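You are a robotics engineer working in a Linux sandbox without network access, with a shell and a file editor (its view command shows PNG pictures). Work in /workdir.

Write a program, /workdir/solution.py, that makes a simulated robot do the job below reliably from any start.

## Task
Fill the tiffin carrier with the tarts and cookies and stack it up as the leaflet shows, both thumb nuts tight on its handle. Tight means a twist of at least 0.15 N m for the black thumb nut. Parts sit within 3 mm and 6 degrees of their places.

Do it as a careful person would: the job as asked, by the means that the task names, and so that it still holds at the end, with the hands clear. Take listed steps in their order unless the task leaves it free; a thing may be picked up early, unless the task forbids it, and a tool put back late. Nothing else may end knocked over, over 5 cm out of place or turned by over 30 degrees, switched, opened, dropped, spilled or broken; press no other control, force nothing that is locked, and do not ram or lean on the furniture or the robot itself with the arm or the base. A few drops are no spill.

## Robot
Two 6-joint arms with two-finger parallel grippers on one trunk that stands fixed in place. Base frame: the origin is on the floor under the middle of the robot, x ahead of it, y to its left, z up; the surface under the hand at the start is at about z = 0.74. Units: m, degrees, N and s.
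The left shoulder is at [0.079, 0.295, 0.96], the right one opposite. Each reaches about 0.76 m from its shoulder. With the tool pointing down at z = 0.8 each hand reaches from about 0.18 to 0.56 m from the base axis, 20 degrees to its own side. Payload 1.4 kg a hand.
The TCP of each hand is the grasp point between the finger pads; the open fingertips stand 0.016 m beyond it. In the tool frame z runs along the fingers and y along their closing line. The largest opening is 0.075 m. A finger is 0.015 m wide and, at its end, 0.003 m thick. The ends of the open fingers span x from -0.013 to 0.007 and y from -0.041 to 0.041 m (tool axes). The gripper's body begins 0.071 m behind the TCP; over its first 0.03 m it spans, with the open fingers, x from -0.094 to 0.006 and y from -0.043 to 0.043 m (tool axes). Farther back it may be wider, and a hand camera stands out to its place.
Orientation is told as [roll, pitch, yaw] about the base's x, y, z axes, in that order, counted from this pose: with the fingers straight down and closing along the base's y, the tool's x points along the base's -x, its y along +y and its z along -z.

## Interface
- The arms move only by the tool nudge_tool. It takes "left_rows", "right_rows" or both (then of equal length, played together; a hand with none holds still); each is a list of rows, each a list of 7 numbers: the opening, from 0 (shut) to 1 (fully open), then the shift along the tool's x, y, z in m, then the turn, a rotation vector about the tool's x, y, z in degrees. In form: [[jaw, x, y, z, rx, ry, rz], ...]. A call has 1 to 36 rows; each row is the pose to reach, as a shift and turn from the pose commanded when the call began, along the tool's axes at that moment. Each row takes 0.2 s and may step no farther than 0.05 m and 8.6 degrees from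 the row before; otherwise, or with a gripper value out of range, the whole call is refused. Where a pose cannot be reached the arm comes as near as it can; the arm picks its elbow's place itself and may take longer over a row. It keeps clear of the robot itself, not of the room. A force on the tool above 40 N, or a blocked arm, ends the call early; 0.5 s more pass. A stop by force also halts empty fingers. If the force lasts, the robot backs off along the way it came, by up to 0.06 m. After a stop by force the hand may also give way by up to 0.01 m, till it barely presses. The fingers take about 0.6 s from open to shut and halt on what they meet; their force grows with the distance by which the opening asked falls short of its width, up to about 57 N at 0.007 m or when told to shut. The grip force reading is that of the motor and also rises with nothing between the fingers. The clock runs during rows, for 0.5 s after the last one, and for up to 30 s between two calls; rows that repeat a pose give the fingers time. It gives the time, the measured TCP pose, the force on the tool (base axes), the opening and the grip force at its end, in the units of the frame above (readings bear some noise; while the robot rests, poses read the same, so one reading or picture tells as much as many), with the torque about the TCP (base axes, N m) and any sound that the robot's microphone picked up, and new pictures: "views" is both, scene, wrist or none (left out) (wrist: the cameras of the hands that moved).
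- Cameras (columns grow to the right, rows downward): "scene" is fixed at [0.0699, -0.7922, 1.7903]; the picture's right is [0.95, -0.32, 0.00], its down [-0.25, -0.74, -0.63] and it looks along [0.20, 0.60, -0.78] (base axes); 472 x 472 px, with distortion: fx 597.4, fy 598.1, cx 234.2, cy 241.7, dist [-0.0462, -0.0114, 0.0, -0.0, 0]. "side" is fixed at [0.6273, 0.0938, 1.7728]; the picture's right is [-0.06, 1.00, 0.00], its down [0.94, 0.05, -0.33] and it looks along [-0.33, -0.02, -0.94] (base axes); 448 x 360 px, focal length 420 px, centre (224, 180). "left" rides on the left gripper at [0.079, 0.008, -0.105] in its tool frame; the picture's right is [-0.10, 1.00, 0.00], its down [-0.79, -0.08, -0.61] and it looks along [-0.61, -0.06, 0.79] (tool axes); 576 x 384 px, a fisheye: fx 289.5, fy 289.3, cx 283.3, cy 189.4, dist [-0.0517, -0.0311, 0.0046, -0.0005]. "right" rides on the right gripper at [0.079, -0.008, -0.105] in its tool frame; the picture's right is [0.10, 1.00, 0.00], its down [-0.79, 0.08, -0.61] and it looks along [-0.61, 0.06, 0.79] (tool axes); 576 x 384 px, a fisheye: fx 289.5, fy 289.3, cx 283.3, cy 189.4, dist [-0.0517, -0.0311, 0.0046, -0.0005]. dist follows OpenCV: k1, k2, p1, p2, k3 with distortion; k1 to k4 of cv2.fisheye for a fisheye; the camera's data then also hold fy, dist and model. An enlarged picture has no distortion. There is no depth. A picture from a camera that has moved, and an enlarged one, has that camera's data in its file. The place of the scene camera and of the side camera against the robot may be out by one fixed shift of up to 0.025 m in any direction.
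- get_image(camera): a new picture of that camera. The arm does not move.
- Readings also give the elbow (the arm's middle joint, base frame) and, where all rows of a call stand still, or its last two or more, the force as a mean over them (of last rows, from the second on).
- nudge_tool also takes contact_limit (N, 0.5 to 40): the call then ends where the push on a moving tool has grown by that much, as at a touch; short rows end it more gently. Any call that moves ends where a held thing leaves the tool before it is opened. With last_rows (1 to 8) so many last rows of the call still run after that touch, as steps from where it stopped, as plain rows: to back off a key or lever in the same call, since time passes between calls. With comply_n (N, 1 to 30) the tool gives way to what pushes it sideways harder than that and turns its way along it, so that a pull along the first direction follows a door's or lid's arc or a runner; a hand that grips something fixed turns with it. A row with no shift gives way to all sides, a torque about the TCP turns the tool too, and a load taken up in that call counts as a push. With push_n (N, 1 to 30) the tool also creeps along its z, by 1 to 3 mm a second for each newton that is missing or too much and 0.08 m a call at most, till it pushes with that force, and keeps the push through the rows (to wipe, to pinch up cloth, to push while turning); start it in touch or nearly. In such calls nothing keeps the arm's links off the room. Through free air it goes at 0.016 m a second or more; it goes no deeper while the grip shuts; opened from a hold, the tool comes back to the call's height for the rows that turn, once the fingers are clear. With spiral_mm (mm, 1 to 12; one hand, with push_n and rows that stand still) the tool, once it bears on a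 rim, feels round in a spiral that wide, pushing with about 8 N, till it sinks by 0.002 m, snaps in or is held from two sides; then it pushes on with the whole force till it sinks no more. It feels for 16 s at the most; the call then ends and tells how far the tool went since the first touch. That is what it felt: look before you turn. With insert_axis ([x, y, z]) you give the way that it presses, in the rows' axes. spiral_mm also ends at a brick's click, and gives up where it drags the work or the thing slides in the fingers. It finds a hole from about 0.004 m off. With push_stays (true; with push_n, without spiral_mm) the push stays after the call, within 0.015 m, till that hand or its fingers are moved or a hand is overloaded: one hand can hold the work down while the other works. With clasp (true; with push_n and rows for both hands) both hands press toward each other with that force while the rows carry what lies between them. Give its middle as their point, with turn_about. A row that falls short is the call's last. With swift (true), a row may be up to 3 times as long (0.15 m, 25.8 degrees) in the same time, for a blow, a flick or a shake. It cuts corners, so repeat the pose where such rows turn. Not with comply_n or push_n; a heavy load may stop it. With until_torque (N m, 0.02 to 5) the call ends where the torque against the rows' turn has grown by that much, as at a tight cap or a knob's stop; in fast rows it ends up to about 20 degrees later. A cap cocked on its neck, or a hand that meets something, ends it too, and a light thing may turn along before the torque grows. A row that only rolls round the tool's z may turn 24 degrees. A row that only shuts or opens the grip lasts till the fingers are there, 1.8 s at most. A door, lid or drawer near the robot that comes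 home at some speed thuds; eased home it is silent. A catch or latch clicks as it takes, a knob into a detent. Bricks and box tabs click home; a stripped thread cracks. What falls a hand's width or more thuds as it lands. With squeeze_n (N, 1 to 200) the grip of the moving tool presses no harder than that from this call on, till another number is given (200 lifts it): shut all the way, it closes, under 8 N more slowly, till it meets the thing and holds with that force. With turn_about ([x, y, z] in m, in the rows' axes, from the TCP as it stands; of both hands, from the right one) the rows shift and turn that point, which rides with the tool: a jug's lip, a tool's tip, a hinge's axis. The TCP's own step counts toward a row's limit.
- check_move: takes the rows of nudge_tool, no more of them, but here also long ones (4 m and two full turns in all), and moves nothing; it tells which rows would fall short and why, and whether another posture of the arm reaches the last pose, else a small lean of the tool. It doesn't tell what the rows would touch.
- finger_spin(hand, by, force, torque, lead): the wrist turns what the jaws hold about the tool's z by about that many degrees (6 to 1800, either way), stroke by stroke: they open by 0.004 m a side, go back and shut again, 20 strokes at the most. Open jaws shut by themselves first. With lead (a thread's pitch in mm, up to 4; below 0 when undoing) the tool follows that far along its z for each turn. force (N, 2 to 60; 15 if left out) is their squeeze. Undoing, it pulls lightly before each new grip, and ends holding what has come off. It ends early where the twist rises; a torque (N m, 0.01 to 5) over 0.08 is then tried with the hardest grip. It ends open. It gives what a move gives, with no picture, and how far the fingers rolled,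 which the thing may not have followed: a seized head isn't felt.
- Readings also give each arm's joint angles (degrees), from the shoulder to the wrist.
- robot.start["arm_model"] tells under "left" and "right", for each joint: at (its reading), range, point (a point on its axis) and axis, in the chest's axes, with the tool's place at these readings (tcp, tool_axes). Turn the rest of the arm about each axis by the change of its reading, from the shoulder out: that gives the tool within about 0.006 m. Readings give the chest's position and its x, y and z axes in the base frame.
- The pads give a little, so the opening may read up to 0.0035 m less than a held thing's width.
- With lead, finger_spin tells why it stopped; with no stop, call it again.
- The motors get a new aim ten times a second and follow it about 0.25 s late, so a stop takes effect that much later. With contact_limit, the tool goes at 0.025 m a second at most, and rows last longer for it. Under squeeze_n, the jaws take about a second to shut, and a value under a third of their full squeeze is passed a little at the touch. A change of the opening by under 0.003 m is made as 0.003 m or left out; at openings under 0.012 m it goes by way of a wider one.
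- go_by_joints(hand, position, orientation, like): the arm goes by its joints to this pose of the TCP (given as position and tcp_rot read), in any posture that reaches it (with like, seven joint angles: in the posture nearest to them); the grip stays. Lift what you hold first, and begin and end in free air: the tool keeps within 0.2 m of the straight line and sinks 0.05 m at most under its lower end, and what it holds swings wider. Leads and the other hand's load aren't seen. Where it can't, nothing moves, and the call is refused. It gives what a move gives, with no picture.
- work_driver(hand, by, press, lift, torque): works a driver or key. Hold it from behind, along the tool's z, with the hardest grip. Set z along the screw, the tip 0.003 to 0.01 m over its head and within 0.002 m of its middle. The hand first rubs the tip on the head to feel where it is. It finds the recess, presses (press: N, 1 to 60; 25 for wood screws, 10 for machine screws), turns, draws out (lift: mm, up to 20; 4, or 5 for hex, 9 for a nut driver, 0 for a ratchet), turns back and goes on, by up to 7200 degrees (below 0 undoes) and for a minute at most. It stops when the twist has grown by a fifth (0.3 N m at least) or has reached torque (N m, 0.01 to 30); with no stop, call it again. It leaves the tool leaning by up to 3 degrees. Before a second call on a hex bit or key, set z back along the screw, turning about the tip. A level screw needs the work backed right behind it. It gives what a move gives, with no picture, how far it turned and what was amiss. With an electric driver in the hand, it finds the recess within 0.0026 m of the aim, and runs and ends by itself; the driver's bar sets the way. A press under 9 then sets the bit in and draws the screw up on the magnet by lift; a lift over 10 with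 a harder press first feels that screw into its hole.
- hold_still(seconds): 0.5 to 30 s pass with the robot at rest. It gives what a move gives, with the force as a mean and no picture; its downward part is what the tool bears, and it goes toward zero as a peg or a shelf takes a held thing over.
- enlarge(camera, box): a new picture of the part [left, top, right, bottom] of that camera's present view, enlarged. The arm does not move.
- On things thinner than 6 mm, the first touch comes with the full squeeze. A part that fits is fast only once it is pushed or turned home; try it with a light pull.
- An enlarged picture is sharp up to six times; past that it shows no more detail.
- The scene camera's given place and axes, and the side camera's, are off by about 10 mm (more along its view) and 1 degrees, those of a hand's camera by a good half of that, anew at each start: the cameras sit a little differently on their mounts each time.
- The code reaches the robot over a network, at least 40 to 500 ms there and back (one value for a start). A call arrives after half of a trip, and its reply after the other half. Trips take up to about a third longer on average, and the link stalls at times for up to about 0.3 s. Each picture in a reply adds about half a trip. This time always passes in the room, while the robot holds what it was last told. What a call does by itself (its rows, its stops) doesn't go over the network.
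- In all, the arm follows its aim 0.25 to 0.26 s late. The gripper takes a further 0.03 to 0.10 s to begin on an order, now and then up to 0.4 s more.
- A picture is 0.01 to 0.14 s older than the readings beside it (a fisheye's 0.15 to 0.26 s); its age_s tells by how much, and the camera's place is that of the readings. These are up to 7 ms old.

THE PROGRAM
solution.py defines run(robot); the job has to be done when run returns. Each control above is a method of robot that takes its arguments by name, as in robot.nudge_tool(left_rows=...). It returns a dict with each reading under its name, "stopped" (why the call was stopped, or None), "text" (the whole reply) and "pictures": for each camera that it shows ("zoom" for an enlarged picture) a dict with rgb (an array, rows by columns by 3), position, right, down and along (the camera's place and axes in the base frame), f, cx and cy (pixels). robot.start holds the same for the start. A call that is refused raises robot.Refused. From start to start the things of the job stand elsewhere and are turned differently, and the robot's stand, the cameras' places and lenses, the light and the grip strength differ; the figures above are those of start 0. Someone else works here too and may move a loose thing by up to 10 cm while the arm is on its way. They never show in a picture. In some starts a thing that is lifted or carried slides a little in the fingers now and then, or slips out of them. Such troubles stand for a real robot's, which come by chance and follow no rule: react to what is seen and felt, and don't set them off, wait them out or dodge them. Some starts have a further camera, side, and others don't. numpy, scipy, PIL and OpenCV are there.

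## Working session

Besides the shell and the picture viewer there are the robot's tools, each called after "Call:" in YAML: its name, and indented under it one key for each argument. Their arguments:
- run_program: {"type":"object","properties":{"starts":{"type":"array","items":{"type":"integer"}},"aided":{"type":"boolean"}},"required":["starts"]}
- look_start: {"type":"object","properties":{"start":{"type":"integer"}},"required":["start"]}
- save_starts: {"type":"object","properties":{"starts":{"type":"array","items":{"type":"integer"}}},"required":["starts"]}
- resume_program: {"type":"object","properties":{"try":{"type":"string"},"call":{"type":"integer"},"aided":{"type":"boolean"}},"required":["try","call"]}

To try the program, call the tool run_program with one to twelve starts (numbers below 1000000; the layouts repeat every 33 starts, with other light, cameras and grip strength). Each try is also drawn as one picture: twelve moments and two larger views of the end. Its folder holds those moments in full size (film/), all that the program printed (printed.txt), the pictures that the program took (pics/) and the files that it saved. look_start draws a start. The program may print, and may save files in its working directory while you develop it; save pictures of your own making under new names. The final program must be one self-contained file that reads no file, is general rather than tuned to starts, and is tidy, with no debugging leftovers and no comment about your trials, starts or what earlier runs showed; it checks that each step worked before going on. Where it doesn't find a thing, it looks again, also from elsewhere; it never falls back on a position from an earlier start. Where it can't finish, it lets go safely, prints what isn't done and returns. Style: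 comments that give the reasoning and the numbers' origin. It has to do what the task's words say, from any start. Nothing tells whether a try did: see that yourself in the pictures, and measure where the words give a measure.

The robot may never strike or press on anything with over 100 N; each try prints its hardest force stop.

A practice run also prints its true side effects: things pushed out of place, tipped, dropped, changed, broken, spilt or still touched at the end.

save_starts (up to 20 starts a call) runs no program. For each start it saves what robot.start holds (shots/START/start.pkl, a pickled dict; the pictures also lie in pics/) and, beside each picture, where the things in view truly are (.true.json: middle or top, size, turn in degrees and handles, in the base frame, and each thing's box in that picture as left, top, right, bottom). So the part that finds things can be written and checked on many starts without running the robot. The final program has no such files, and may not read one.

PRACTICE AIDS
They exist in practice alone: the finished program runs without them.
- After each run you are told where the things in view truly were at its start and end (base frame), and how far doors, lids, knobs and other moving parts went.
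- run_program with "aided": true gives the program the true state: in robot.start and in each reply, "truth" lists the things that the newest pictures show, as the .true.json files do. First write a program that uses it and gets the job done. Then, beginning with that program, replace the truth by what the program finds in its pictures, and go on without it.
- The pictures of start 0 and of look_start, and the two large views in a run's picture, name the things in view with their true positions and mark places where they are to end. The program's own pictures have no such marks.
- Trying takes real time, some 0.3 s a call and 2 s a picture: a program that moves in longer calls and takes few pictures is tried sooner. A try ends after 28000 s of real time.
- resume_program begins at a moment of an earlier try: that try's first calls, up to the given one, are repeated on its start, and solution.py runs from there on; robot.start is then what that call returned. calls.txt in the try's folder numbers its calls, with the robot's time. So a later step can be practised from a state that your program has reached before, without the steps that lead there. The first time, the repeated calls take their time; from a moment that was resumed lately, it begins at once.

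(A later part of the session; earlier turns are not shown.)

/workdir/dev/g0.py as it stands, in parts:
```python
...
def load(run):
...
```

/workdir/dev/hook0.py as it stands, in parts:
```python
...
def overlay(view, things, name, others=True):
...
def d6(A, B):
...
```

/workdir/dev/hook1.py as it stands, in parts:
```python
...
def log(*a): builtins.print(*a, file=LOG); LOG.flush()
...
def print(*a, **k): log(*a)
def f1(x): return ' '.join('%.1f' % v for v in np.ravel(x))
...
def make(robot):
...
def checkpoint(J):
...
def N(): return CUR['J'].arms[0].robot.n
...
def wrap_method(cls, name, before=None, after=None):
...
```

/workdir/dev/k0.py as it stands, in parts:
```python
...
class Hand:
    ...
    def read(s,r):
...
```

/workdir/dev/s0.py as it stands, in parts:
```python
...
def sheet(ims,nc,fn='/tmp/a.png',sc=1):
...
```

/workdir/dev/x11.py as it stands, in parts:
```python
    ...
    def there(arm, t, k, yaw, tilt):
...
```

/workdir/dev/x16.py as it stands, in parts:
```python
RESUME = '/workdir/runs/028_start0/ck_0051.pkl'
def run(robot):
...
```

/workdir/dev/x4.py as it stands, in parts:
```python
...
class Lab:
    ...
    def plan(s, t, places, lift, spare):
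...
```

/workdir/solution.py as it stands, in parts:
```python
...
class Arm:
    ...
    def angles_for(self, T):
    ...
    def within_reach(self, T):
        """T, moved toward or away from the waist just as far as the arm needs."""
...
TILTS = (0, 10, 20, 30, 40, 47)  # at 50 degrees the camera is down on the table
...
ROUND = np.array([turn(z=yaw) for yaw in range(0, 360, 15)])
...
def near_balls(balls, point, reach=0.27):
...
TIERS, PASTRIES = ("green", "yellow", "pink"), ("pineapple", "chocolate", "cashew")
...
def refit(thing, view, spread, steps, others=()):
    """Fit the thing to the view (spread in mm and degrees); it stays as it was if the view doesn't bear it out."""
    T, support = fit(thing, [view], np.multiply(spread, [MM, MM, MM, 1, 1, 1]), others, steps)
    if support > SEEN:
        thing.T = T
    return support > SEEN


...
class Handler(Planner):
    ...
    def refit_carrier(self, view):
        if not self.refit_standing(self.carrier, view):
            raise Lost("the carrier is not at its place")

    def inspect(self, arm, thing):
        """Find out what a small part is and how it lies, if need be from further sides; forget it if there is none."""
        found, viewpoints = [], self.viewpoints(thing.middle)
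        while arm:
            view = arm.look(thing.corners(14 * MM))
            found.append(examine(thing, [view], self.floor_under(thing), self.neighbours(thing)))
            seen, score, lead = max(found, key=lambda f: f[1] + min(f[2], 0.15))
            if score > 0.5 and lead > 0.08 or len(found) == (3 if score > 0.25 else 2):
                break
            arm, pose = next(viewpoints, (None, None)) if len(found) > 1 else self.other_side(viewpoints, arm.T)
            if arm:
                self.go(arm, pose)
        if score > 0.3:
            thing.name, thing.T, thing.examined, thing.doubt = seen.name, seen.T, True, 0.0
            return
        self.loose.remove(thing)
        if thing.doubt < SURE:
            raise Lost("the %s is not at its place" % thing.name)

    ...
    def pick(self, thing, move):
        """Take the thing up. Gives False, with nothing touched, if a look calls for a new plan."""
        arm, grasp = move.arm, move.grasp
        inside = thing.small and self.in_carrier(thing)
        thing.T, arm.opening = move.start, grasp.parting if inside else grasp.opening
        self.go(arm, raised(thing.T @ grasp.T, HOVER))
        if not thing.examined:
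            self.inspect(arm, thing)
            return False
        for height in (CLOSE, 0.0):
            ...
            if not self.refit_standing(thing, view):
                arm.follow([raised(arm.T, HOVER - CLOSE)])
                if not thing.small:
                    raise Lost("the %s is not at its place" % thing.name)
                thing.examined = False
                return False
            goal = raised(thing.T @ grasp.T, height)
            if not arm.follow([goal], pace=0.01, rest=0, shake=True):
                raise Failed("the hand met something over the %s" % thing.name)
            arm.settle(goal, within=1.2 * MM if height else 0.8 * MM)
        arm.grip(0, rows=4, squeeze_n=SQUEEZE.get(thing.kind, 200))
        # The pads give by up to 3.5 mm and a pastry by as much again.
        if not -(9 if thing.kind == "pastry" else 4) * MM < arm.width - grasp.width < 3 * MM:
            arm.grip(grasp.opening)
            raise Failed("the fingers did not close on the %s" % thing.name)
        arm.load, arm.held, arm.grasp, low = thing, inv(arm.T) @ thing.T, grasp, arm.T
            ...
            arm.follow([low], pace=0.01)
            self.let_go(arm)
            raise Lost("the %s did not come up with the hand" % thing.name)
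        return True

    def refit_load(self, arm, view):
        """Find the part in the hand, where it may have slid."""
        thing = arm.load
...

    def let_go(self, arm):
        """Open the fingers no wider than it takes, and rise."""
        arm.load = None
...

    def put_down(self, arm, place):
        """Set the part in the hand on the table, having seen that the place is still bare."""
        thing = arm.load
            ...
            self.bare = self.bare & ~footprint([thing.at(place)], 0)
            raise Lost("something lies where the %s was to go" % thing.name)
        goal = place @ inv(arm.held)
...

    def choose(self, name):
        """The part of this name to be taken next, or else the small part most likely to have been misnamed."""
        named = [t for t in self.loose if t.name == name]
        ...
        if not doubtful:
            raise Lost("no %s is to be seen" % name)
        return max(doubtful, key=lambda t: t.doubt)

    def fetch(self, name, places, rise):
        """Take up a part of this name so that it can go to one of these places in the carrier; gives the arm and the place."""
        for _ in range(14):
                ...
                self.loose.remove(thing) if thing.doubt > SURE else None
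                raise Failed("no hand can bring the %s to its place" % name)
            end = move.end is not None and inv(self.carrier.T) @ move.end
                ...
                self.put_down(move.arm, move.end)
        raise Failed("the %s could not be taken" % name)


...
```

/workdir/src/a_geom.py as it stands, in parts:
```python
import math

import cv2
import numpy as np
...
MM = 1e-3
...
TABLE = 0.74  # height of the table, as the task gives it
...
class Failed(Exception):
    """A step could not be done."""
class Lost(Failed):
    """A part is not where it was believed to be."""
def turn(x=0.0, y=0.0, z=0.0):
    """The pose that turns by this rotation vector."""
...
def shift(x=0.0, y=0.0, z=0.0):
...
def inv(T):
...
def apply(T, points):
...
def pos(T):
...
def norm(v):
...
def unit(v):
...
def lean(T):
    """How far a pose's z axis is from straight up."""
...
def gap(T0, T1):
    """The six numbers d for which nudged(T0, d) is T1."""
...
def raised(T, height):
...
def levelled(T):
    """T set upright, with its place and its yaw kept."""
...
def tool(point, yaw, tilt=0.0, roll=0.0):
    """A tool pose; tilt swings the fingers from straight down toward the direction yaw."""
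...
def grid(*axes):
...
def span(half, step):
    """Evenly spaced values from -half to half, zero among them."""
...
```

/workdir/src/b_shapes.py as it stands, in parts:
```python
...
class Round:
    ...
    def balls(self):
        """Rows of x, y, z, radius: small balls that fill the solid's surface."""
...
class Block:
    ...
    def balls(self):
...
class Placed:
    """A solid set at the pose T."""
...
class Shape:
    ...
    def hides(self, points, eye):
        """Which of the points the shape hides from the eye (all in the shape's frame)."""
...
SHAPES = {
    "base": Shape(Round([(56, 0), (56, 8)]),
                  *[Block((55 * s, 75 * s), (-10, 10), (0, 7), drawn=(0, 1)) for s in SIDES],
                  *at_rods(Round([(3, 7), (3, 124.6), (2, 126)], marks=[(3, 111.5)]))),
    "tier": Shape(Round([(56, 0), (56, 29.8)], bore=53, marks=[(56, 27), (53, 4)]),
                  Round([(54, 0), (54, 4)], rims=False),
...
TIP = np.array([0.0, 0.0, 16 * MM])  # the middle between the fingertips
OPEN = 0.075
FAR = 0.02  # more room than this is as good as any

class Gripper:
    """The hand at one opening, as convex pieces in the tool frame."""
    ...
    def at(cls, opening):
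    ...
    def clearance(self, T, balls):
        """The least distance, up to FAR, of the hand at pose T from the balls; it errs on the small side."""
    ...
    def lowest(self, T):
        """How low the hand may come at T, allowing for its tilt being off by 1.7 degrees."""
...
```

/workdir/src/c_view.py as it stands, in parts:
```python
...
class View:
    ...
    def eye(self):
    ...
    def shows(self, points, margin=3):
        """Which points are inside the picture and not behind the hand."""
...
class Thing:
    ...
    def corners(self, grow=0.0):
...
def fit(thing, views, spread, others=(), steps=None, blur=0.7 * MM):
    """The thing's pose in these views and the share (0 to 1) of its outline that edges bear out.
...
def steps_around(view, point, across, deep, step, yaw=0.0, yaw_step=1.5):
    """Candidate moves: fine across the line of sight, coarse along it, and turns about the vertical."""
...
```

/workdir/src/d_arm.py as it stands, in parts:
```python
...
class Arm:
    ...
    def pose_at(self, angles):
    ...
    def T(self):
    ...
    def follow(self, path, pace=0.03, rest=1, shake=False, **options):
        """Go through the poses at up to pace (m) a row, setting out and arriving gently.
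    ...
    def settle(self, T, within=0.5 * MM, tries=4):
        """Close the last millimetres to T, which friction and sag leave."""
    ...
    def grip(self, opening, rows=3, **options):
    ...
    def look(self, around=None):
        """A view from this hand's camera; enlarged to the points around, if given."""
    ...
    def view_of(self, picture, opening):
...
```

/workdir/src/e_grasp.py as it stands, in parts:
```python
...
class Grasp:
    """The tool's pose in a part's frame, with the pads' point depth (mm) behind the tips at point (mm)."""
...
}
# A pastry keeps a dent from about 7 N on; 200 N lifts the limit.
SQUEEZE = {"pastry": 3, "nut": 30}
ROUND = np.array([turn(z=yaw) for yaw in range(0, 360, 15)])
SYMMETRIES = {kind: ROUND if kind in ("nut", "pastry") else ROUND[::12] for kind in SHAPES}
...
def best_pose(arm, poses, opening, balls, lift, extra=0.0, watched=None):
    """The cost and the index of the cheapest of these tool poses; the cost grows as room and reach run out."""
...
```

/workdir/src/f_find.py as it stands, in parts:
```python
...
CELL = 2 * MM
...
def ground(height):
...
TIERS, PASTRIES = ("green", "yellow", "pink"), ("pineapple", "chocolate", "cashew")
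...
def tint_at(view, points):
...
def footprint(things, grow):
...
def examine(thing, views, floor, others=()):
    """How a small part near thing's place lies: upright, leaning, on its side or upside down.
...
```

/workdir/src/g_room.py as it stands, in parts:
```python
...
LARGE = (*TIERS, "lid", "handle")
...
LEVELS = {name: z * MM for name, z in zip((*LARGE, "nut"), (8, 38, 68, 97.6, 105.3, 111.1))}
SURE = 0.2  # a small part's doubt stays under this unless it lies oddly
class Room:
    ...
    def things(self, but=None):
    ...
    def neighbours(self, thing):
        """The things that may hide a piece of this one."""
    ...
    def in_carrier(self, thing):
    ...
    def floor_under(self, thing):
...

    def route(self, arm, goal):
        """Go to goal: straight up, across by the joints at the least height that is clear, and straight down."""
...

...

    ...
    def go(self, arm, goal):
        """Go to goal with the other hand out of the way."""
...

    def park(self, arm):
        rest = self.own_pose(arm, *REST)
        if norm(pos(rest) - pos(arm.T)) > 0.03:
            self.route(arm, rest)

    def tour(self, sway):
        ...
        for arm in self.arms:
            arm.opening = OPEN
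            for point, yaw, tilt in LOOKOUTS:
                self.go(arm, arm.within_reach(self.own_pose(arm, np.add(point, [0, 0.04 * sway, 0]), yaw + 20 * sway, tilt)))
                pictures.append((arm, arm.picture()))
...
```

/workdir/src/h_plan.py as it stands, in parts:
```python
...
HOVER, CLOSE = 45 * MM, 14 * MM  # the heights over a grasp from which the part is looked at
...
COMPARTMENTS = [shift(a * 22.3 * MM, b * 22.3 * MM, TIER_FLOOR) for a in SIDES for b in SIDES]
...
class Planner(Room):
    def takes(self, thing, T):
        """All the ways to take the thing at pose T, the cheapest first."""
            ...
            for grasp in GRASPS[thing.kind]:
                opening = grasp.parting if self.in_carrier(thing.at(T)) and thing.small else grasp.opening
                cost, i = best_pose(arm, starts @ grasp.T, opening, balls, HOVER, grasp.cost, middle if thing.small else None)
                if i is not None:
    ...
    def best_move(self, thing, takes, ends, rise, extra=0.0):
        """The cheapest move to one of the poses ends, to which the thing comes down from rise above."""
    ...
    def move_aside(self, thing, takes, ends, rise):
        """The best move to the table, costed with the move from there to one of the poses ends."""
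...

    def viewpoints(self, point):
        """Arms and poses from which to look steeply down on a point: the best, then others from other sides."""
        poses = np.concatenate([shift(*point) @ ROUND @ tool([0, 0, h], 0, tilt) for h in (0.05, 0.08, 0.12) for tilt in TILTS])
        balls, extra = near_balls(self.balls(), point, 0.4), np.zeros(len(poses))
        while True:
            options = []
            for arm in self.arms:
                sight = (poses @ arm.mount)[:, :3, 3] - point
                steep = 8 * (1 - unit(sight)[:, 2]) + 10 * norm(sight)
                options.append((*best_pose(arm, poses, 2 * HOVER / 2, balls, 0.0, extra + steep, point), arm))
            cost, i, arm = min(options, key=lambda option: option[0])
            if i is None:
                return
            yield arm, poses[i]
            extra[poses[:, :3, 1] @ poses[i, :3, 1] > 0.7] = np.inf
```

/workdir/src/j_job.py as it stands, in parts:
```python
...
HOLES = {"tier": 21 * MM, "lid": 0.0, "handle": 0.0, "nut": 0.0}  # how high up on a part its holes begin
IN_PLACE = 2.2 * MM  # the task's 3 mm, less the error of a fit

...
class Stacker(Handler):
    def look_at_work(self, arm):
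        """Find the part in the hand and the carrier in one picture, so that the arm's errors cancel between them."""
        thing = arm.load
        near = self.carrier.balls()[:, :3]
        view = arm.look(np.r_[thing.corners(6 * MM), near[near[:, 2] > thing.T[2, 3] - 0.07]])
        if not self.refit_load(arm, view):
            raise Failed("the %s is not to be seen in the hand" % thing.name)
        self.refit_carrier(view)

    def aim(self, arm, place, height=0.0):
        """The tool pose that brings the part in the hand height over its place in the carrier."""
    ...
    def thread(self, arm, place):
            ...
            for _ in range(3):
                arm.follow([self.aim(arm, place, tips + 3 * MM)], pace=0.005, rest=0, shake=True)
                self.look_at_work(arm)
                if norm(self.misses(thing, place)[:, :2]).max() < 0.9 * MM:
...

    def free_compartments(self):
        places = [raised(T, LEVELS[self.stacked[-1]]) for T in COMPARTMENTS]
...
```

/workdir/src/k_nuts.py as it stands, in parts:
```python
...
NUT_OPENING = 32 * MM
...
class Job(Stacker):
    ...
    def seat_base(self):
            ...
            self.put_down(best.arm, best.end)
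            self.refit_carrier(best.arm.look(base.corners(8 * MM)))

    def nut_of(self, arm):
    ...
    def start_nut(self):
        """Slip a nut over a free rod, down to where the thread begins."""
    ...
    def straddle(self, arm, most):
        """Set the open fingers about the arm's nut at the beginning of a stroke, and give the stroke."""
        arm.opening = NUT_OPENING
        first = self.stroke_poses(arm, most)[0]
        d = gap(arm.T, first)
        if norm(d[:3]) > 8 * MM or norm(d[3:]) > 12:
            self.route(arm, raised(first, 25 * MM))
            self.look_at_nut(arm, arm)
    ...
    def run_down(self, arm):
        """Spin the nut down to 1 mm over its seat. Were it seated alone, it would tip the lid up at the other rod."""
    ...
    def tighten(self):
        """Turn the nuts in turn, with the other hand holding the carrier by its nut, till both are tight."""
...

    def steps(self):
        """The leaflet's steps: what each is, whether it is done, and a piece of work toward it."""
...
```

```bash
cd /workdir; df -h /workdir | tail -1; du -sh runs; cat > dev/t1.py <<'EOF'
exec(open('/workdir/dev/s0.py').read())
import re
from PIL import Image
D='/workdir/runs/028_start0/'
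calls=[int(l.split()[0]) for l in open(D+'calls.txt') if 'enlarge' in l]
files=sorted(glob.glob(D+'pics/*_zoom.png'), key=lambda f:int(f.split('/')[-1].split('_')[0]))
print(len(calls),len(files))
import types, sys
_mod = types.ModuleType('sol'); sys.modules['sol'] = _mod
for k,c in list(globals().items()):
    if isinstance(c,type): setattr(_mod,k,c)
J,n,start=pickle.load(open(D+'ck_0051.pkl','rb'))
def pic(n):
    f=files[calls.index(n)]; p=json.load(open(f[:-3]+'json')); p['rgb']=np.array(Image.open(f).convert('RGB')); return p
L=open(D+'log.txt').read().split('\n')
side=None; ims=[]
for i,l in enumerate(L):
    m=re.match(r' \d+ pick (\w+) .* (left|right) cost .* tilt (-?\d+) ->',l)
    if m: name,side,tilt=m.group(1),m.group(2),int(m.group(3))
    m=re.match(r'   (\d+) grip 0.0 -> ([\d.]+)',l)
    if m and name in PASTRIES:
        n=int(L[i+1].split()[0]); w=float(m.group(2))*MM
        arm=J.arms[side=='right']; v=arm.view_of(pic(n),w); A=arm.pose_at(v.angles)
        g=Grasp((0,0,13.4),0,round(tilt/10)*10,5.5,29.4,12); T=A@inv(g.T); out=[]
        for ky,kx in ((1,1),((w/MM+2)/29.4,1),(w/MM/29.4,1),((w/MM-1)/29.4,1),(w/MM/29.4,(w/MM/29.4)**-.5),(w/MM/29.4,(w/MM/29.4)**-.25)):
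            sh=Shape(Placed(SHAPES['pastry'].solids[0],np.diag([kx,ky,kx,1.])))
            t=Thing('p','pastry',T,sh)
            T2,s=fit(t,[v],np.array([4*MM]*3+[6]*3),(),steps_around(v,t.middle,6*MM,6*MM,MM))
            out.append('%.2f %s'%(s,' '.join('%4.1f'%x for x in d6(inv(A)@T@shift(z=.012),inv(A)@T2@shift(z=.012))[:3])))
            if ky==w/MM/29.4 and kx==1: ims.append(overlay(v,[t.at(T2)],'tmp'))
        print(n,name[:4],side[0],tilt,w*1000,' | '.join(out))
sheet(ims[:12],4,sc=.6)
EOF
cd /tmp && OMP_NUM_THREADS=1 python /workdir/dev/t1.py
```

```text
/dev/vda        252G  3.0G   79G   4% /
1.5G	runs
160 160
66 pine r 30 24.6 0.43 -0.6 -1.0  4.4 | 0.63  1.5  0.1  2.0 | 0.68  3.7 -0.1 -1.2 | 0.65  3.8  0.1 -1.4 | 0.60 -0.9  0.2  7.7 | 0.66  0.9  0.2  4.1
90 pine r 30 23.8 0.54  0.4  1.7  2.7 | 0.64 -0.5  0.2  4.2 | 0.65  1.4 -0.0  1.1 | 0.66  1.5  0.1  1.0 | 0.56 -3.1  0.2 10.1 | 0.64 -1.7  0.3  6.9
111 pine r 30 22.4 0.41 -0.6 -1.5  3.0 | 0.66 -1.9  0.4  4.7 | 0.71  0.1  0.1  1.7 | 0.68  0.4  0.1  1.3 | 0.53 -1.7  0.4  8.1 | 0.63 -3.4  0.3  8.4
136 pine r 30 23.2 0.54 -1.5  2.1  2.1 | 0.52 -2.8 -0.2  3.8 | 0.69 -1.1  0.1  1.5 | 0.67 -0.8  0.2  1.1 | 0.49 -3.8  0.3  7.9 | 0.58 -3.8  0.3  6.3
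161 pine l 31 23.2 0.51  0.4 -1.8 -2.0 | 0.66  0.7 -0.4 -1.4 | 0.75  4.1  0.2 -7.5 | 0.72  4.1  0.5 -7.5 | 0.62 -2.3 -0.1  4.0 | 0.70  0.3  0.1 -1.0
194 pine l 30 22.700000000000003 0.58 -1.1 -2.2 -0.2 | 0.65 -3.5 -0.1  3.6 | 0.73 -1.9 -0.0  1.4 | 0.68 -1.7  0.4  1.0 | 0.51 -2.1 -0.4  4.0 | 0.63 -4.8 -0.1  7.0
222 pine l 30 23.7 0.56  1.5 -1.9  0.8 | 0.66 -0.2 -0.2  3.6 | 0.71  1.9  0.2  0.2 | 0.68  2.2  0.1 -0.2 | 0.58 -1.8 -0.1  8.5 | 0.66 -0.9 -0.2  5.5
254 pine r 31 23.0 0.52  0.1 -1.5 -0.0 | 0.62 -0.5  0.4  0.9 | 0.69  2.3  0.1 -4.4 | 0.66  1.5 -0.5 -2.5 | 0.57 -0.7  0.8  2.6 | 0.65 -1.0  0.8  1.1
277 pine l 30 23.7 0.55 -1.8  1.6  3.9 | 0.59 -0.7  0.3  1.1 | 0.67  0.1  0.0  0.0 | 0.64  1.0  0.1 -1.2 | 0.65  1.3 -0.3  2.0 | 0.62 -1.1 -0.2  3.4
299 pine l 30 23.8 0.48  3.5  2.4 -0.6 | 0.64  0.2  0.0  4.8 | 0.68  2.2 -0.1  1.8 | 0.64  2.9  0.2  0.6 | 0.51 -1.2 -0.1  9.4 | 0.61 -0.3 -0.2  6.5
322 pine r 20 24.6 0.49 -1.5 -1.2  2.3 | 0.53 -0.4 -0.8  0.5 | 0.64 -0.8  0.1  1.3 | 0.61 -0.2  0.2  0.4 | 0.43  2.2  0.1 -6.9 | 0.57 -2.8  0.3  5.0
352 pine l 30 22.700000000000003 0.58 -0.6 -2.9  2.6 | 0.60  0.1 -0.6  0.5 | 0.70 -0.1 -0.1  0.7 | 0.67  0.4  0.1 -0.1 | 0.59 -1.2 -0.8  6.2 | 0.64 -2.0 -0.3  5.1
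374 pine r 10 23.9 0.41  0.1 -1.7 -0.5 | 0.57 -2.6  0.2  3.4 | 0.60 -0.1  0.1 -0.2 | 0.55  0.7  0.2 -1.5 | 0.44 -3.0  0.2  3.8 | 0.53 -2.6  0.3  4.2
434 choc l 31 23.9 0.51 -3.6  0.3  5.2 | 0.67 -1.3 -0.2  4.3 | 0.74  2.2  0.2 -1.9 | 0.67  3.0  0.5 -3.0 | 0.58 -1.7 -0.0  6.4 | 0.65  0.4  0.2  2.0
457 choc l 30 24.800000000000004 0.57  0.6  1.3 -1.0 | 0.68 -1.7 -0.3  3.2 | 0.77  1.4  0.2 -2.1 | 0.70  2.4  0.4 -3.4 | 0.66  0.6  0.1  1.6 | 0.69 -0.2  0.1  1.3
483 choc l 30 23.400000000000002 0.56 -0.5  1.6  1.4 | 0.72 -1.8 -0.2  3.5 | 0.75  1.4  0.2 -2.0 | 0.69  1.6  0.0 -2.2 | 0.64  1.5  0.1  1.5 | 0.64 -0.4  0.1  2.1
501 choc l 30 23.7 0.60  1.3  1.7  1.9 | 0.75 -0.4 -0.3  4.4 | 0.75  3.0  0.3 -1.4 | 0.69  3.8  0.5 -2.5 | 0.65  3.0  0.2  2.1 | 0.67  2.2  0.2  1.4
526 choc l 30 23.9 0.59  0.3  1.6  1.9 | 0.73 -1.2 -0.3  4.2 | 0.75  2.0  0.2 -1.3 | 0.70  2.7  0.5 -2.3 | 0.65  2.0  0.1  1.9 | 0.66  1.6  0.1  0.8
549 choc l 30 20.4 0.41 -0.1  3.0  3.7 | 0.67  0.7 -1.0  1.4 | 0.78 -0.1 -0.1  3.5 | 0.80  2.1  0.2 -0.6 | 0.62 -0.4 -0.2  9.0 | 0.71 -1.5 -0.2  7.1
578 choc l 40 21.7 0.54 -1.5  2.4  5.3 | 0.68 -2.0 -0.1  5.8 | 0.64 -0.5  0.4  3.5 | 0.64  0.1  0.7  3.3 | 0.67  2.3  0.0  3.0 | 0.67  2.9  0.2 -0.5Traceback (most recent call last):
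  File "/workdir/dev/t1.py", line 22, in <module>
    n=int(L[i+1].split()[0]); w=float(m.group(2))*MM
ValueError: invalid literal for int() with base 10: '[602'
```

```bash
cd /workdir; python - <<'EOF'
import re
def sub(fn, a, b, n=1):
    s=open(fn).read(); assert s.count(a)>=1, (fn,a); open(fn,'w').write(s.replace(a,b) if n==0 else s.replace(a,b,n))
sub('src/e_grasp.py','''# A pastry keeps a dent from about 7 N on; 200 N lifts the limit.
SQUEEZE = {"pastry": 3, "nut": 30}''','''# A pastry keeps a dent from about 7 N on, and the squeeze overshoots by up to 4 N at the touch. 200 N lifts the limit.
SQUEEZE = {"pastry": 1, "nut": 30}''')
sub('src/h_plan.py','best_pose(arm, poses, 2 * HOVER / 2, balls','best_pose(arm, poses, OPEN, balls')
sub('src/h_plan.py','''            yield arm, poses[i]
''','''            arm.opening = OPEN
            yield arm, poses[i]
''') if False else None
EOF
cat > src/i_hand.py <<'EOF'


# ---------------------------------------------------------------------------------------------
# Picking up and setting down, each step checked by eye.
# ---------------------------------------------------------------------------------------------
SEEN = 0.35  # true fits have edges under 0.5 to 0.9 of their outline, false ones under less than 0.3


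def refit(thing, view, spread, steps, others=()):
    """Fit the thing to the view (spread in mm and degrees); it stays as it was if the view doesn't bear it out."""
    T, support = fit(thing, [view], np.multiply(spread, [MM, MM, MM, 1, 1, 1]), others, steps)
    if support > SEEN:
        thing.T = T
    return support > SEEN


def level_steps(half):
    return grid(span(half, MM), span(half, MM), [0], [0], [0], [0])


def squashed(arm):
    """The pastry in the hand: it is as narrow as the opening along the closing line, and else keeps its shape."""
    pastry, way = arm.load, arm.held[1, :3]
    squash = np.eye(4)
    squash[:3, :3] -= max(1 - arm.width / arm.grasp.width, 0) * np.outer(way, way)
    return Thing(pastry.name, pastry.kind, pastry.T, Shape(Placed(pastry.shape.solids[0], squash)))


class Handler(Planner):
    def refit_standing(self, thing, view):
        """Refit a part that stands where it was last seen; from another posture it seems up to 8 mm off, in height too."""
        others = self.neighbours(thing)
        if not thing.small:
            thing.T = levelled(thing.T) if lean(thing.T) < 4 else thing.T
            return refit(thing, view, [5, 5, 4, 0.7, 0.7, 3], steps_around(view, thing.middle, 9 * MM, 9 * MM, MM, 4.5), others)
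        if lean(thing.T) > 9:
            return refit(thing, view, [5, 5, 3, 3, 3, 3], level_steps(9 * MM), others)
        thing.T = levelled(thing.T)
        if self.in_carrier(thing):  # there the carrier, in the same picture, tells the floor's height
            thing.T[2, 3] = self.floor_under(thing)
            return refit(thing, view, [5, 5, 0.3, 0.5, 0.5, 0.5], level_steps(9 * MM), others)
        return refit(thing, view, [5, 5, 3, 1, 1, 1], level_steps(9 * MM), others)

    def look_at_carrier(self, arm, thing):
        """A view of a thing with the carrier's parts at about its height; the carrier is refitted to it."""
        points = self.carrier.balls()[:, :3]
        below = np.maximum(thing.middle[2] - points[:, 2], points[:, 2] - thing.middle[2] + 0.01)
        view = arm.look(np.r_[thing.corners(8 * MM), points[below < max(below.min() + 0.02, 0.045)]])
        if not self.refit_standing(self.carrier, view):
            raise Lost("the carrier is not at its place")
        return view

    def look_at_part(self, arm, thing):
        """Refit a standing part to a new picture, and tell whether it is there."""
        inside = thing.small and self.in_carrier(thing)
        return self.refit_standing(thing, self.look_at_carrier(arm, thing) if inside else arm.look(thing.corners(10 * MM)))

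    def inspect(self, arm, thing):
        """Find out what a small part is and how it lies, if need be from further sides; forget it if there is none."""
        found, viewpoints = [], self.viewpoints(thing.middle)
        while arm:
            view = arm.look(thing.corners(14 * MM))
            found.append(examine(thing, [view], self.floor_under(thing), self.neighbours(thing)))
            seen, score, lead = max(found, key=lambda f: f[1] + min(f[2], 0.15))
            if score > 0.5 and lead > 0.08 or len(found) == (3 if score > 0.25 else 2):
                break
            last = arm.T[:3, 1]
            arm, pose = next((found for found in viewpoints if found[1][:3, 1] @ last < 0.8), (None, None))
            if arm:
                self.go(arm, pose)
        if score > 0.3:
            thing.name, thing.T, thing.examined, thing.doubt = seen.name, seen.T, True, 0.0
            return
        self.loose.remove(thing)
        if thing.doubt < SURE:
            raise Lost("the %s is not at its place" % thing.name)

    def pick(self, thing, move):
        """Take the thing up. Gives False, with nothing touched, if a look calls for a new plan."""
        arm, grasp = move.arm, move.grasp
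        thing.T, arm.opening = move.start, grasp.parting if thing.small and self.in_carrier(thing) else grasp.opening
        self.go(arm, raised(thing.T @ grasp.T, HOVER))
        if not thing.examined:
            self.inspect(arm, thing)
            return False
        for height in (CLOSE, 0.0):
            if not self.look_at_part(arm, thing):
                arm.follow([raised(arm.T, HOVER - CLOSE)])
                if not thing.small:
                    raise Lost("the %s is not at its place" % thing.name)
                thing.examined = False
                return False
            goal = raised(thing.T @ grasp.T, height)
            if not arm.follow([goal], pace=0.01, rest=0, shake=True):
                raise Failed("the hand met something over the %s" % thing.name)
            arm.settle(goal, within=1.2 * MM if height else 0.8 * MM)
        if thing.small:
            self.look_at_part(arm, thing)  # its size tells best how far off it is, and a grip spoils that
        arm.grip(0, rows=4, squeeze_n=SQUEEZE.get(thing.kind, 200))
        # The pads give by up to 3.5 mm and a pastry by as much again.
        if not -(9 if thing.kind == "pastry" else 4) * MM < arm.width - grasp.width < 3 * MM:
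            arm.grip(grasp.opening)
            raise Failed("the fingers did not close on the %s" % thing.name)
        arm.load, arm.held, arm.grasp, low = thing, inv(arm.T) @ thing.T, grasp, arm.T
        arm.follow([raised(low, HOVER)], pace=0.012)
        if not self.refit_load(arm, arm.look(thing.corners(8 * MM))):
            arm.follow([low], pace=0.01)
            self.let_go(arm)
            raise Lost("the %s did not come up with the hand" % thing.name)
        return True

    def refit_load(self, arm, view):
        """Find the part in the hand, where it may have slid."""
        thing = arm.load
        seen = squashed(arm) if thing.kind == "pastry" else thing.at(thing.T)
        spin = {"pastry": 6, "nut": 0.5}.get(thing.kind, 3)
        steps = steps_around(view, thing.middle, 6 * MM, 6 * MM, MM, 0 if thing.small else 3)
        if not refit(seen, view, [3, 3, 3, spin, spin, spin], steps, self.neighbours(thing)):
            return False
        if thing.small:  # its tilt is seen too roughly to steer by, and so is a pastry's distance
            way = unit(seen.middle - view.eye)
            middle = view.eye + way * norm(thing.middle - view.eye) if thing.kind == "pastry" else seen.middle
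            seen.T = shift(*(middle - thing.middle)) @ thing.T
        thing.T, arm.held = seen.T, inv(arm.T) @ seen.T
        return True

    def let_go(self, arm):
        """Open the fingers no wider than it takes, and rise."""
        arm.load = None
        for more in (0, 3 * MM, 6 * MM):
            arm.grip(arm.grasp.parting + more)
            if arm.width > arm.grasp.parting - 1.5 * MM:
                break
        arm.follow([raised(arm.T, HOVER)], pace=0.01, rest=0, shake=True)

    def put_down(self, arm, place):
        """Set the part in the hand on the table, having seen that the place is still bare."""
        thing = arm.load
        self.go(arm, raised(place, HOVER) @ inv(arm.held))
        view = arm.look(np.r_[thing.corners(8 * MM), thing.at(place).corners(15 * MM)])
        self.refit_load(arm, view)
        points = ground(0)[footprint([thing.at(place)], 6 * MM)]
        for other in self.things():
            points = points[~other.shape.hides(apply(inv(other.T), points), apply(inv(other.T), view.eye))]
        points = points[view.shows(points)]
        # A part that has come there would colour over 200 square mm.
        if len(points) and (norm(tint_at(view, points)[:, :2]) > 0.2).sum() * CELL ** 2 > 200 * MM ** 2:
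            self.bare = self.bare & ~footprint([thing.at(place)], 0)
            raise Lost("something lies where the %s was to go" % thing.name)
        goal = place @ inv(arm.held)
        arm.follow([raised(goal, 3 * MM)], pace=0.01, rest=0, shake=True)
        arm.settle(goal, within=MM, tries=2)
        self.let_go(arm)
        thing.T, thing.examined = place, not thing.small

    def choose(self, name):
        """The part of this name to be taken next, or else the small part most likely to have been misnamed."""
        named = [t for t in self.loose if t.name == name]
        if named:
            return min(named, key=lambda t: (not self.in_carrier(t), not t.examined, t.doubt))
        doubtful = [t for t in self.loose if not t.examined and t.doubt > SURE / 2 and name not in LARGE]
        if not doubtful:
            raise Lost("no %s is to be seen" % name)
        return max(doubtful, key=lambda t: t.doubt)

    def fetch(self, name, places, rise):
        """Take up a part of this name so that it can go to one of these places in the carrier; gives the arm and the place."""
        for _ in range(14):
            thing = self.choose(name)
            if self.in_carrier(thing):
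                places = sorted(places, key=lambda place: norm(pos(self.carrier.T @ place) - pos(thing.T)))[:1]
            takes = self.takes(thing, thing.T)
            ends = np.concatenate([self.carrier.T @ place @ SYMMETRIES[thing.kind] for place in places])
            move = direct = self.best_move(thing, takes, ends, rise)
            if not thing.examined and takes:
                move = direct if direct.arm else takes[0]
            elif direct.cost > 12 + 20 * self.in_carrier(thing):  # two easy moves and the trouble of the second cost about that much
                aside = self.move_aside(thing, takes, ends, rise)
                move = aside if aside.cost + 4 < direct.cost else direct
            if not move.arm:
                if thing.doubt < SURE:
                    raise Failed("no hand can bring the %s to its place" % name)
                self.loose.remove(thing)
                continue
            carrier = self.carrier.T
            if self.pick(thing, move):
                if move is direct:
                    return move.arm, inv(carrier) @ move.end
                self.put_down(move.arm, move.end)
        raise Failed("the %s could not be taken" % name)
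EOF
python - <<'EOF'
s=open('/workdir/src/j_job.py').read()
a=s.index('    def look_at_work'); b=s.index('    def aim(')
s=s[:a]+'''    def look_at_work(self, arm):
        """Find the part in the hand and the carrier in one picture, so that the arm's errors cancel between them."""
        if not self.refit_load(arm, self.look_at_carrier(arm, arm.load)):
            raise Failed("the %s is not to be seen in the hand" % arm.load.name)

'''+s[b:]
a=s.index('    def free_compartments')
s=s[:a]+'''    def compartments(self):
        return [raised(T, LEVELS[self.stacked[-1]]) for T in COMPARTMENTS]

    def put_in(self, name):
        """Put one pastry into the open tier."""
        free = [T for T in self.compartments() if all(norm(pos(T) - pos(other)) > 0.015 for other in self.filling)]
        arm, place = self.fetch(name, free, 0.04)
        thing = arm.load
        self.go(arm, self.aim(arm, place, 32 * MM))
        self.look_at_work(arm)
        arm.settle(self.aim(arm, place, 32 * MM), within=1.5 * MM)
        arm.follow([self.aim(arm, place, 4 * MM)], pace=0.008, rest=0, shake=True)
        for _ in range(3):
            self.look_at_work(arm)
            miss = norm(gap(thing.T, self.carrier.T @ place)[:2])
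            arm.follow([self.aim(arm, place, 0.5 * MM)], pace=0.004, rest=0, shake=True)
            arm.settle(self.aim(arm, place, 0.5 * MM), within=0.7 * MM, tries=2)
            if miss < 1.5 * MM:
                break
        self.let_go(arm)
        thing.T = self.carrier.T @ place
        if not self.look_at_part(arm, thing):
            raise Lost("the %s is not to be seen in the tier" % name)
        self.filling.append(inv(self.carrier.T) @ thing.T)
        self.loose.remove(thing)

    def review(self, name, allowed):
        """Look into the open tier from above; a pastry that is off its place by more than allowed counts as loose again."""
        places, found = self.compartments(), {}
        self.filling, self.loose = [], [t for t in self.loose if not self.in_carrier(t)]
        tier = Thing("tier", "tier", raised(self.carrier.T, LEVELS[self.stacked[-1]]))
        for _, (arm, pose) in zip(range(3), self.viewpoints(raised(tier.T, 0.02)[:3, 3])):
            arm.opening = OPEN
            self.go(arm, pose)
            view = self.look_at_carrier(arm, tier)
            for k, place in enumerate(places):
                seen, score, _ = examine(Thing(name, "pastry", self.carrier.T @ place), [view], (self.carrier.T @ place)[2, 3], [self.carrier])
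                seen.name, seen.examined = name, True
                if score > max(0.3, found.get(k, (0,))[0]) and self.refit_standing(seen, view):
                    found[k] = score, inv(self.carrier.T) @ seen.T
            if len(found) == 4 and min(score for score, _ in found.values()) > 0.45:
                break
        for k, (_, T) in found.items():
            if lean(T) < 6 and norm(pos(T) - pos(places[k])) < allowed:
                self.filling.append(T)
            else:
                self.loose.append(Thing(name, "pastry", self.carrier.T @ T))
                self.loose[-1].examined = True

    def fill(self, name):
        """Fill the open tier, and set straight what is off its place."""
        for allowed in np.linspace(IN_PLACE, 2.8 * MM, 4):
            while len(self.filling) < 4:
                self.put_in(name)
            self.review(name, allowed)
            if len(self.filling) == 4:
                return
        raise Failed("the %s pastries do not all sit in their places" % name)
'''
s=s.replace('IN_PLACE = 2.2 * MM','IN_PLACE = 2.1 * MM')
open('/workdir/src/j_job.py','w').write(s)
EOF
```

```text
(no output)
```

```bash
cd /workdir; cat > dev/ed.py <<'EOF'
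def sub(fn, a, b, n=1):
    fn='/workdir/'+fn; s=open(fn).read(); assert s.count(a)>=1, (fn,a); assert n==0 or s.count(a)==1, ('many',fn,a); open(fn,'w').write(s.replace(a,b))
def between(fn, a, b, new):
    fn='/workdir/'+fn; s=open(fn).read(); i=s.index(a); j=s.index(b,i) if b else len(s); open(fn,'w').write(s[:i]+new+s[j:])
EOF
python - <<'EOF'
exec(open('/workdir/dev/ed.py').read())
between('src/g_room.py','    def route(self','    def park(', '''    def route(self, arm, goal, opening):
        """Go to goal: straight up, across by the joints at the least height that is clear, and straight down."""
        start, load, balls = arm.T, arm.load, self.balls(arm.load)
        hands = {Gripper.at(max(arm.width, o)) for o in (arm.opening, opening)} if load else {Gripper.at(arm.width), Gripper.at(opening)}

        def clear(T):
            if any(hand.lowest(T) < TABLE + 0.02 or hand.clearance(T, near_balls(balls, pos(T))) < 0.012 for hand in hands):
                return False
            if not load:
                return True
            there = load.at(T @ arm.held)
            under, own = balls[norm(balls[:, :2] - there.middle[:2]) < load.shape.radius + 0.015], there.balls()
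            return (under[:, 2] + under[:, 3]).max(initial=TABLE) + 0.012 < (own[:, 2] - own[:, 3]).min()

        for height in np.arange(min(start[2, 3], goal[2, 3]), 1.1, 0.015):
            up, down = ([arm.within_reach(raised(T, h)) for h in np.arange(0, max(height - T[2, 3], 0) + 0.01, 0.015)]
                        for T in (start, goal))
            a, b = arm.angles_for(up[-1]), arm.angles_for(down[-1])
            across = [arm.pose_at(angles) for angles in np.linspace(a, b, 2 + int(abs(b - a).max() / 2.5))]
            if all(map(clear, across)):
                break
        else:
            raise Failed("there is no clear way for the %s hand" % arm.side)
        up, arrived = up[1:], True
        if up and opening > arm.opening + 0.008:  # spread the fingers only up there
            up, arrived = [], arm.follow(up, rest=0)
        arm.opening = opening
        if not (arrived and arm.follow(up + across[1:] + down[-2:0:-1] + [goal], rest=0, shake=True)):
            raise Failed("the %s hand was stopped on its way: %s" % (arm.side, arm.reply["stopped"]))

    def go(self, arm, goal, opening=None):
        """Go to goal with the other hand out of the way, and have the fingers at this opening there."""
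        self.park(self.other(arm))
        d, opening = gap(arm.T, goal), opening or arm.opening
        if norm(d[:3]) < 0.012 and norm(d[3:]) < 10:
            arm.opening = opening
            arm.follow([goal], rest=0, shake=True)
        else:
            self.route(arm, goal, opening)

''')
sub('src/g_room.py','''{Gripper.at(max(arm.width, o)) for o in (arm.opening, opening)} if load else {Gripper.at(arm.width), Gripper.at(opening)}''','''{Gripper.at(arm.width), Gripper.at(arm.width if load else opening)}''')
sub('src/g_room.py','self.route(arm, rest)','self.route(arm, rest, arm.opening)')
sub('src/g_room.py','''            arm.opening = OPEN
''','')
sub('src/g_room.py','yaw + 20 * sway, tilt)))','yaw + 20 * sway, tilt)), OPEN)')
sub('src/i_hand.py','''                self.go(arm, pose)''','''                self.go(arm, pose, OPEN)''')
sub('src/i_hand.py','''        thing.T, arm.opening = move.start, grasp.parting if thing.small and self.in_carrier(thing) else grasp.opening
        self.go(arm, raised(thing.T @ grasp.T, HOVER))''','''        thing.T = move.start
        self.go(arm, raised(thing.T @ grasp.T, HOVER), self.opening_for(thing, grasp))''')
sub('src/j_job.py','''            arm.opening = OPEN
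            self.go(arm, pose)''','''            self.go(arm, pose, OPEN)''')
sub('src/k_nuts.py','''        arm.opening = NUT_OPENING
        first =''','''        first =''')
sub('src/k_nuts.py','self.route(arm, raised(first, 25 * MM))','self.route(arm, raised(first, 25 * MM), NUT_OPENING)')
sub('src/h_plan.py','''    def takes(self, thing, T):''','''    def opening_for(self, thing, grasp):
        return grasp.parting if thing.small and self.in_carrier(thing) else grasp.opening

    def takes(self, thing, T):''')
sub('src/h_plan.py','''grasp.parting if self.in_carrier(thing.at(T)) and thing.small else grasp.opening
                cost''','''self.opening_for(thing.at(T), grasp)
                cost''')
between('src/h_plan.py','    def viewpoints',None,'''    def viewpoints(self, point):
        """Arms and poses from which to look steeply down on a point: the best, then others from other sides."""
        # The point is to lie midway between the fingertips and the picture's far edge, 18 degrees off the fingers' way.
        sight = turn(y=-18)[:3, 2]
        poses = np.concatenate([shift(*point) @ ROUND @ tool([0, 0, 0], 0, tilt) @ shift(*-(CAMERA + distance * sight))
                                for distance in (0.17, 0.21, 0.25) for tilt in (-10, *TILTS)])
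        balls, eyes = near_balls(self.balls(), point, 0.4), poses[:, :3, :3] @ CAMERA + poses[:, :3, 3] - point
        extra = 8 * (1 - unit(eyes)[:, 2]) + 10 * norm(eyes)
        while True:
            (_, i), arm = min(((best_pose(arm, poses, OPEN, balls, 0.0, extra, point), arm) for arm in self.arms), key=lambda o: o[0][0])
            if i is None:
                return
            yield arm, poses[i]
            extra[poses[:, :3, 1] @ poses[i, :3, 1] > 0.7] = np.inf
''')
sub('src/b_shapes.py','''OPEN = 0.075
''','''CAMERA = np.array([0.079, 0.0, -0.105])
OPEN = 0.075
''')
between('src/k_nuts.py','    def steps(self)',None,'''    def start_nuts(self):
        while len(self.nuts) < 2:
            self.start_nut()

    def fasten(self):
        for arm in self.arms:
            self.run_down(arm)
        self.tighten()

    def steps(self):
        """The leaflet's steps, each with its words. A step may be begun again after a setback."""
        steps = [("looking the table over", self.first_survey), ("setting the base ready", self.seat_base)]
        for tier, pastry in zip(TIERS, PASTRIES):
            steps += [("the %s tier" % tier, partial(self.stack, tier)), ("the four %s pastries" % pastry, partial(self.fill, pastry))]
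        return steps + [("the lid", partial(self.stack, "lid")), ("the handle", partial(self.stack, "handle")),
                        ("putting on the nuts", self.start_nuts), ("tightening the nuts", self.fasten)]
''')
sub('src/a_geom.py','import math\n','import math\nfrom functools import partial\n')
sub('src/k_nuts.py','''        near = self.carrier.balls()[:, :3]
        view = arm.look(np.r_[self.nut_of(owner).corners(8 * MM), near[near[:, 2] > TABLE + 0.06]])
        self.refit_carrier(view)
''','''        view = self.look_at_carrier(arm, self.nut_of(owner))
''')
sub('src/k_nuts.py','''            self.refit_carrier(best.arm.look(base.corners(8 * MM)))''','''            if not self.look_at_part(best.arm, base):
                raise Lost("the base is not where it was set down")''')
sub('src/j_job.py','''                arm.follow([self.aim(arm, place, tips + 3 * MM)], pace=0.005, rest=0, shake=True)
''','''                arm.settle(self.aim(arm, place, tips + 3 * MM), within=0.6 * MM, tries=2)
''')
EOF
cat > dev/x15.py <<'EOF'
for _n in ('put_in', 'stack', 'review', 'start_nut', 'run_down', 'seat_base', 'first_survey'):
    wrap_method(Job, _n, (lambda n: lambda s, *a: log('=====', n, [x for x in a if isinstance(x, str)], N()))(_n), lambda s, r, *a: checkpoint(s))
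wrap_method(Job, 'review', None, lambda s, r, *a: log('   filling', ' | '.join(f1(pos(T) * 1000) for T in s.filling)))
def run(robot):
    J = make(robot)
    for what, work in J.steps():
        if what in J.finished or what.startswith('looking') and J.carrier or any(n in what for n in J.stacked): continue
        work()
        J.finished.append(what); checkpoint(J)
    for a in J.arms: J.park(a)
EOF
./build.sh dev/hook0.py dev/hook1.py dev/x15.py; python -m pyflakes solution.py 2>/dev/null | head
```

```text
(no output)
```

Call:
run_program:
  starts: [0]

```text
start 0: the program crashed; ended at 309 s after 102 calls; force stops 0; side effects: none; picture: runs/031_start0/film.png
truly, at the start (base frame, m): tiffin carrier base middle [0.44, 0.05, 0.803], turned -90.0 degrees; green tiffin tier middle [0.304, 0.433, 0.755], turned 18.0 degrees; baked pineapple tart middle [0.394, -0.184, 0.759], turned 106.0 degrees; baked pineapple tart middle [0.228, -0.188, 0.751], turned -98.0 degrees; baked pineapple tart middle [0.243, 0.108, 0.751], turned -37.0 degrees; baked pineapple tart middle [0.553, -0.034, 0.751], turned 155.0 degrees; yellow tiffin tier middle [0.262, 0.234, 0.755], turned -75.0 degrees; chocolate tart middle [0.506, -0.097, 0.754], turned -96.0 degrees; chocolate tart middle [0.554, 0.081, 0.751], turned -48.0 degrees; chocolate tart middle [0.627, -0.234, 0.751], turned 127.0 degrees; chocolate tart middle [0.33, -0.331, 0.751], turned -125.0 degrees; pink tiffin tier middle [0.497, 0.372, 0.755], turned 0.0 degrees; cashew cookie middle [0.253, -0.009, 0.751], turned 142.0 degrees; cashew cookie middle [0.51, -0.17, 0.751], turned 29.0 degrees; cashew cookie middle [0.276, -0.278, 0.751], turned 82.0 degrees; cashew cookie middle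 [0.27, -0.337, 0.751], turned -170.0 degrees
truly, at the end (base frame, m): tiffin carrier base middle [0.44, 0.05, 0.803], turned -90.0 degrees; green tiffin tier middle [0.441, 0.05, 0.763], turned -90.0 degrees; baked pineapple tart middle [0.394, -0.184, 0.759], turned 106.0 degrees; baked pineapple tart middle [0.211, -0.097, 0.751], turned -96.0 degrees; baked pineapple tart middle [0.243, 0.108, 0.751], turned -37.0 degrees; baked pineapple tart middle [0.459, 0.071, 0.763], turned -176.0 degrees; yellow tiffin tier middle [0.262, 0.234, 0.755], turned -75.0 degrees; chocolate tart middle [0.506, -0.097, 0.754], turned -96.0 degrees; chocolate tart middle [0.554, 0.081, 0.751], turned -48.0 degrees; chocolate tart middle [0.627, -0.234, 0.751], turned 127.0 degrees; chocolate tart middle [0.33, -0.331, 0.751], turned -125.0 degrees; pink tiffin tier middle [0.497, 0.372, 0.755], turned 0.0 degrees; cashew cookie middle [0.253, -0.009, 0.751], turned 142.0 degrees; cashew cookie middle [0.51, -0.17, 0.751], turned 29.0 degrees; cashew cookie middle [0.276, -0.278, 0.751], turned 82.0 degrees; cashew cookie middle [0.27, -0.337, 0.751], turned -170.0 degrees
Traceback (most recent call last):
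  File "solution.py", line 2114, in run
    work()
    ~~~~^^
  File "solution.py", line 1819, in fill
    self.put_in(name)
    ~~~~~~~~~~~^^^^^^
  File "solution.py", line 2091, in g
    t0 = time.time(); r = f(s, *a, **k); CUR['dt'] = time.time() - t0
                          ~^^^^^^^^^^^^
  File "solution.py", line 1773, in put_in
    arm, place = self.fetch(name, free, 0.04)
                 ~~~~~~~~~~^^^^^^^^^^^^^^^^^^
  File "solution.py", line 1683, in fetch
    if self.pick(thing, move):
       ~~~~~~~~~^^^^^^^^^^^^^
  File "solution.py", line 2091, in g
    t0 = time.time(); r = f(s, *a, **k); CUR['dt'] = time.time() - t0
                          ~^^^^^^^^^^^^
  File "solution.py", line 1581, in pick
    self.inspect(arm, thing)
    ~~~~~~~~~~~~^^^^^^^^^^^^
  File "solution.py", line 1573, in inspect
    raise Lost("the %s is not at its place" % thing.name)
sol.Lost: the pineapple is not at its place
```

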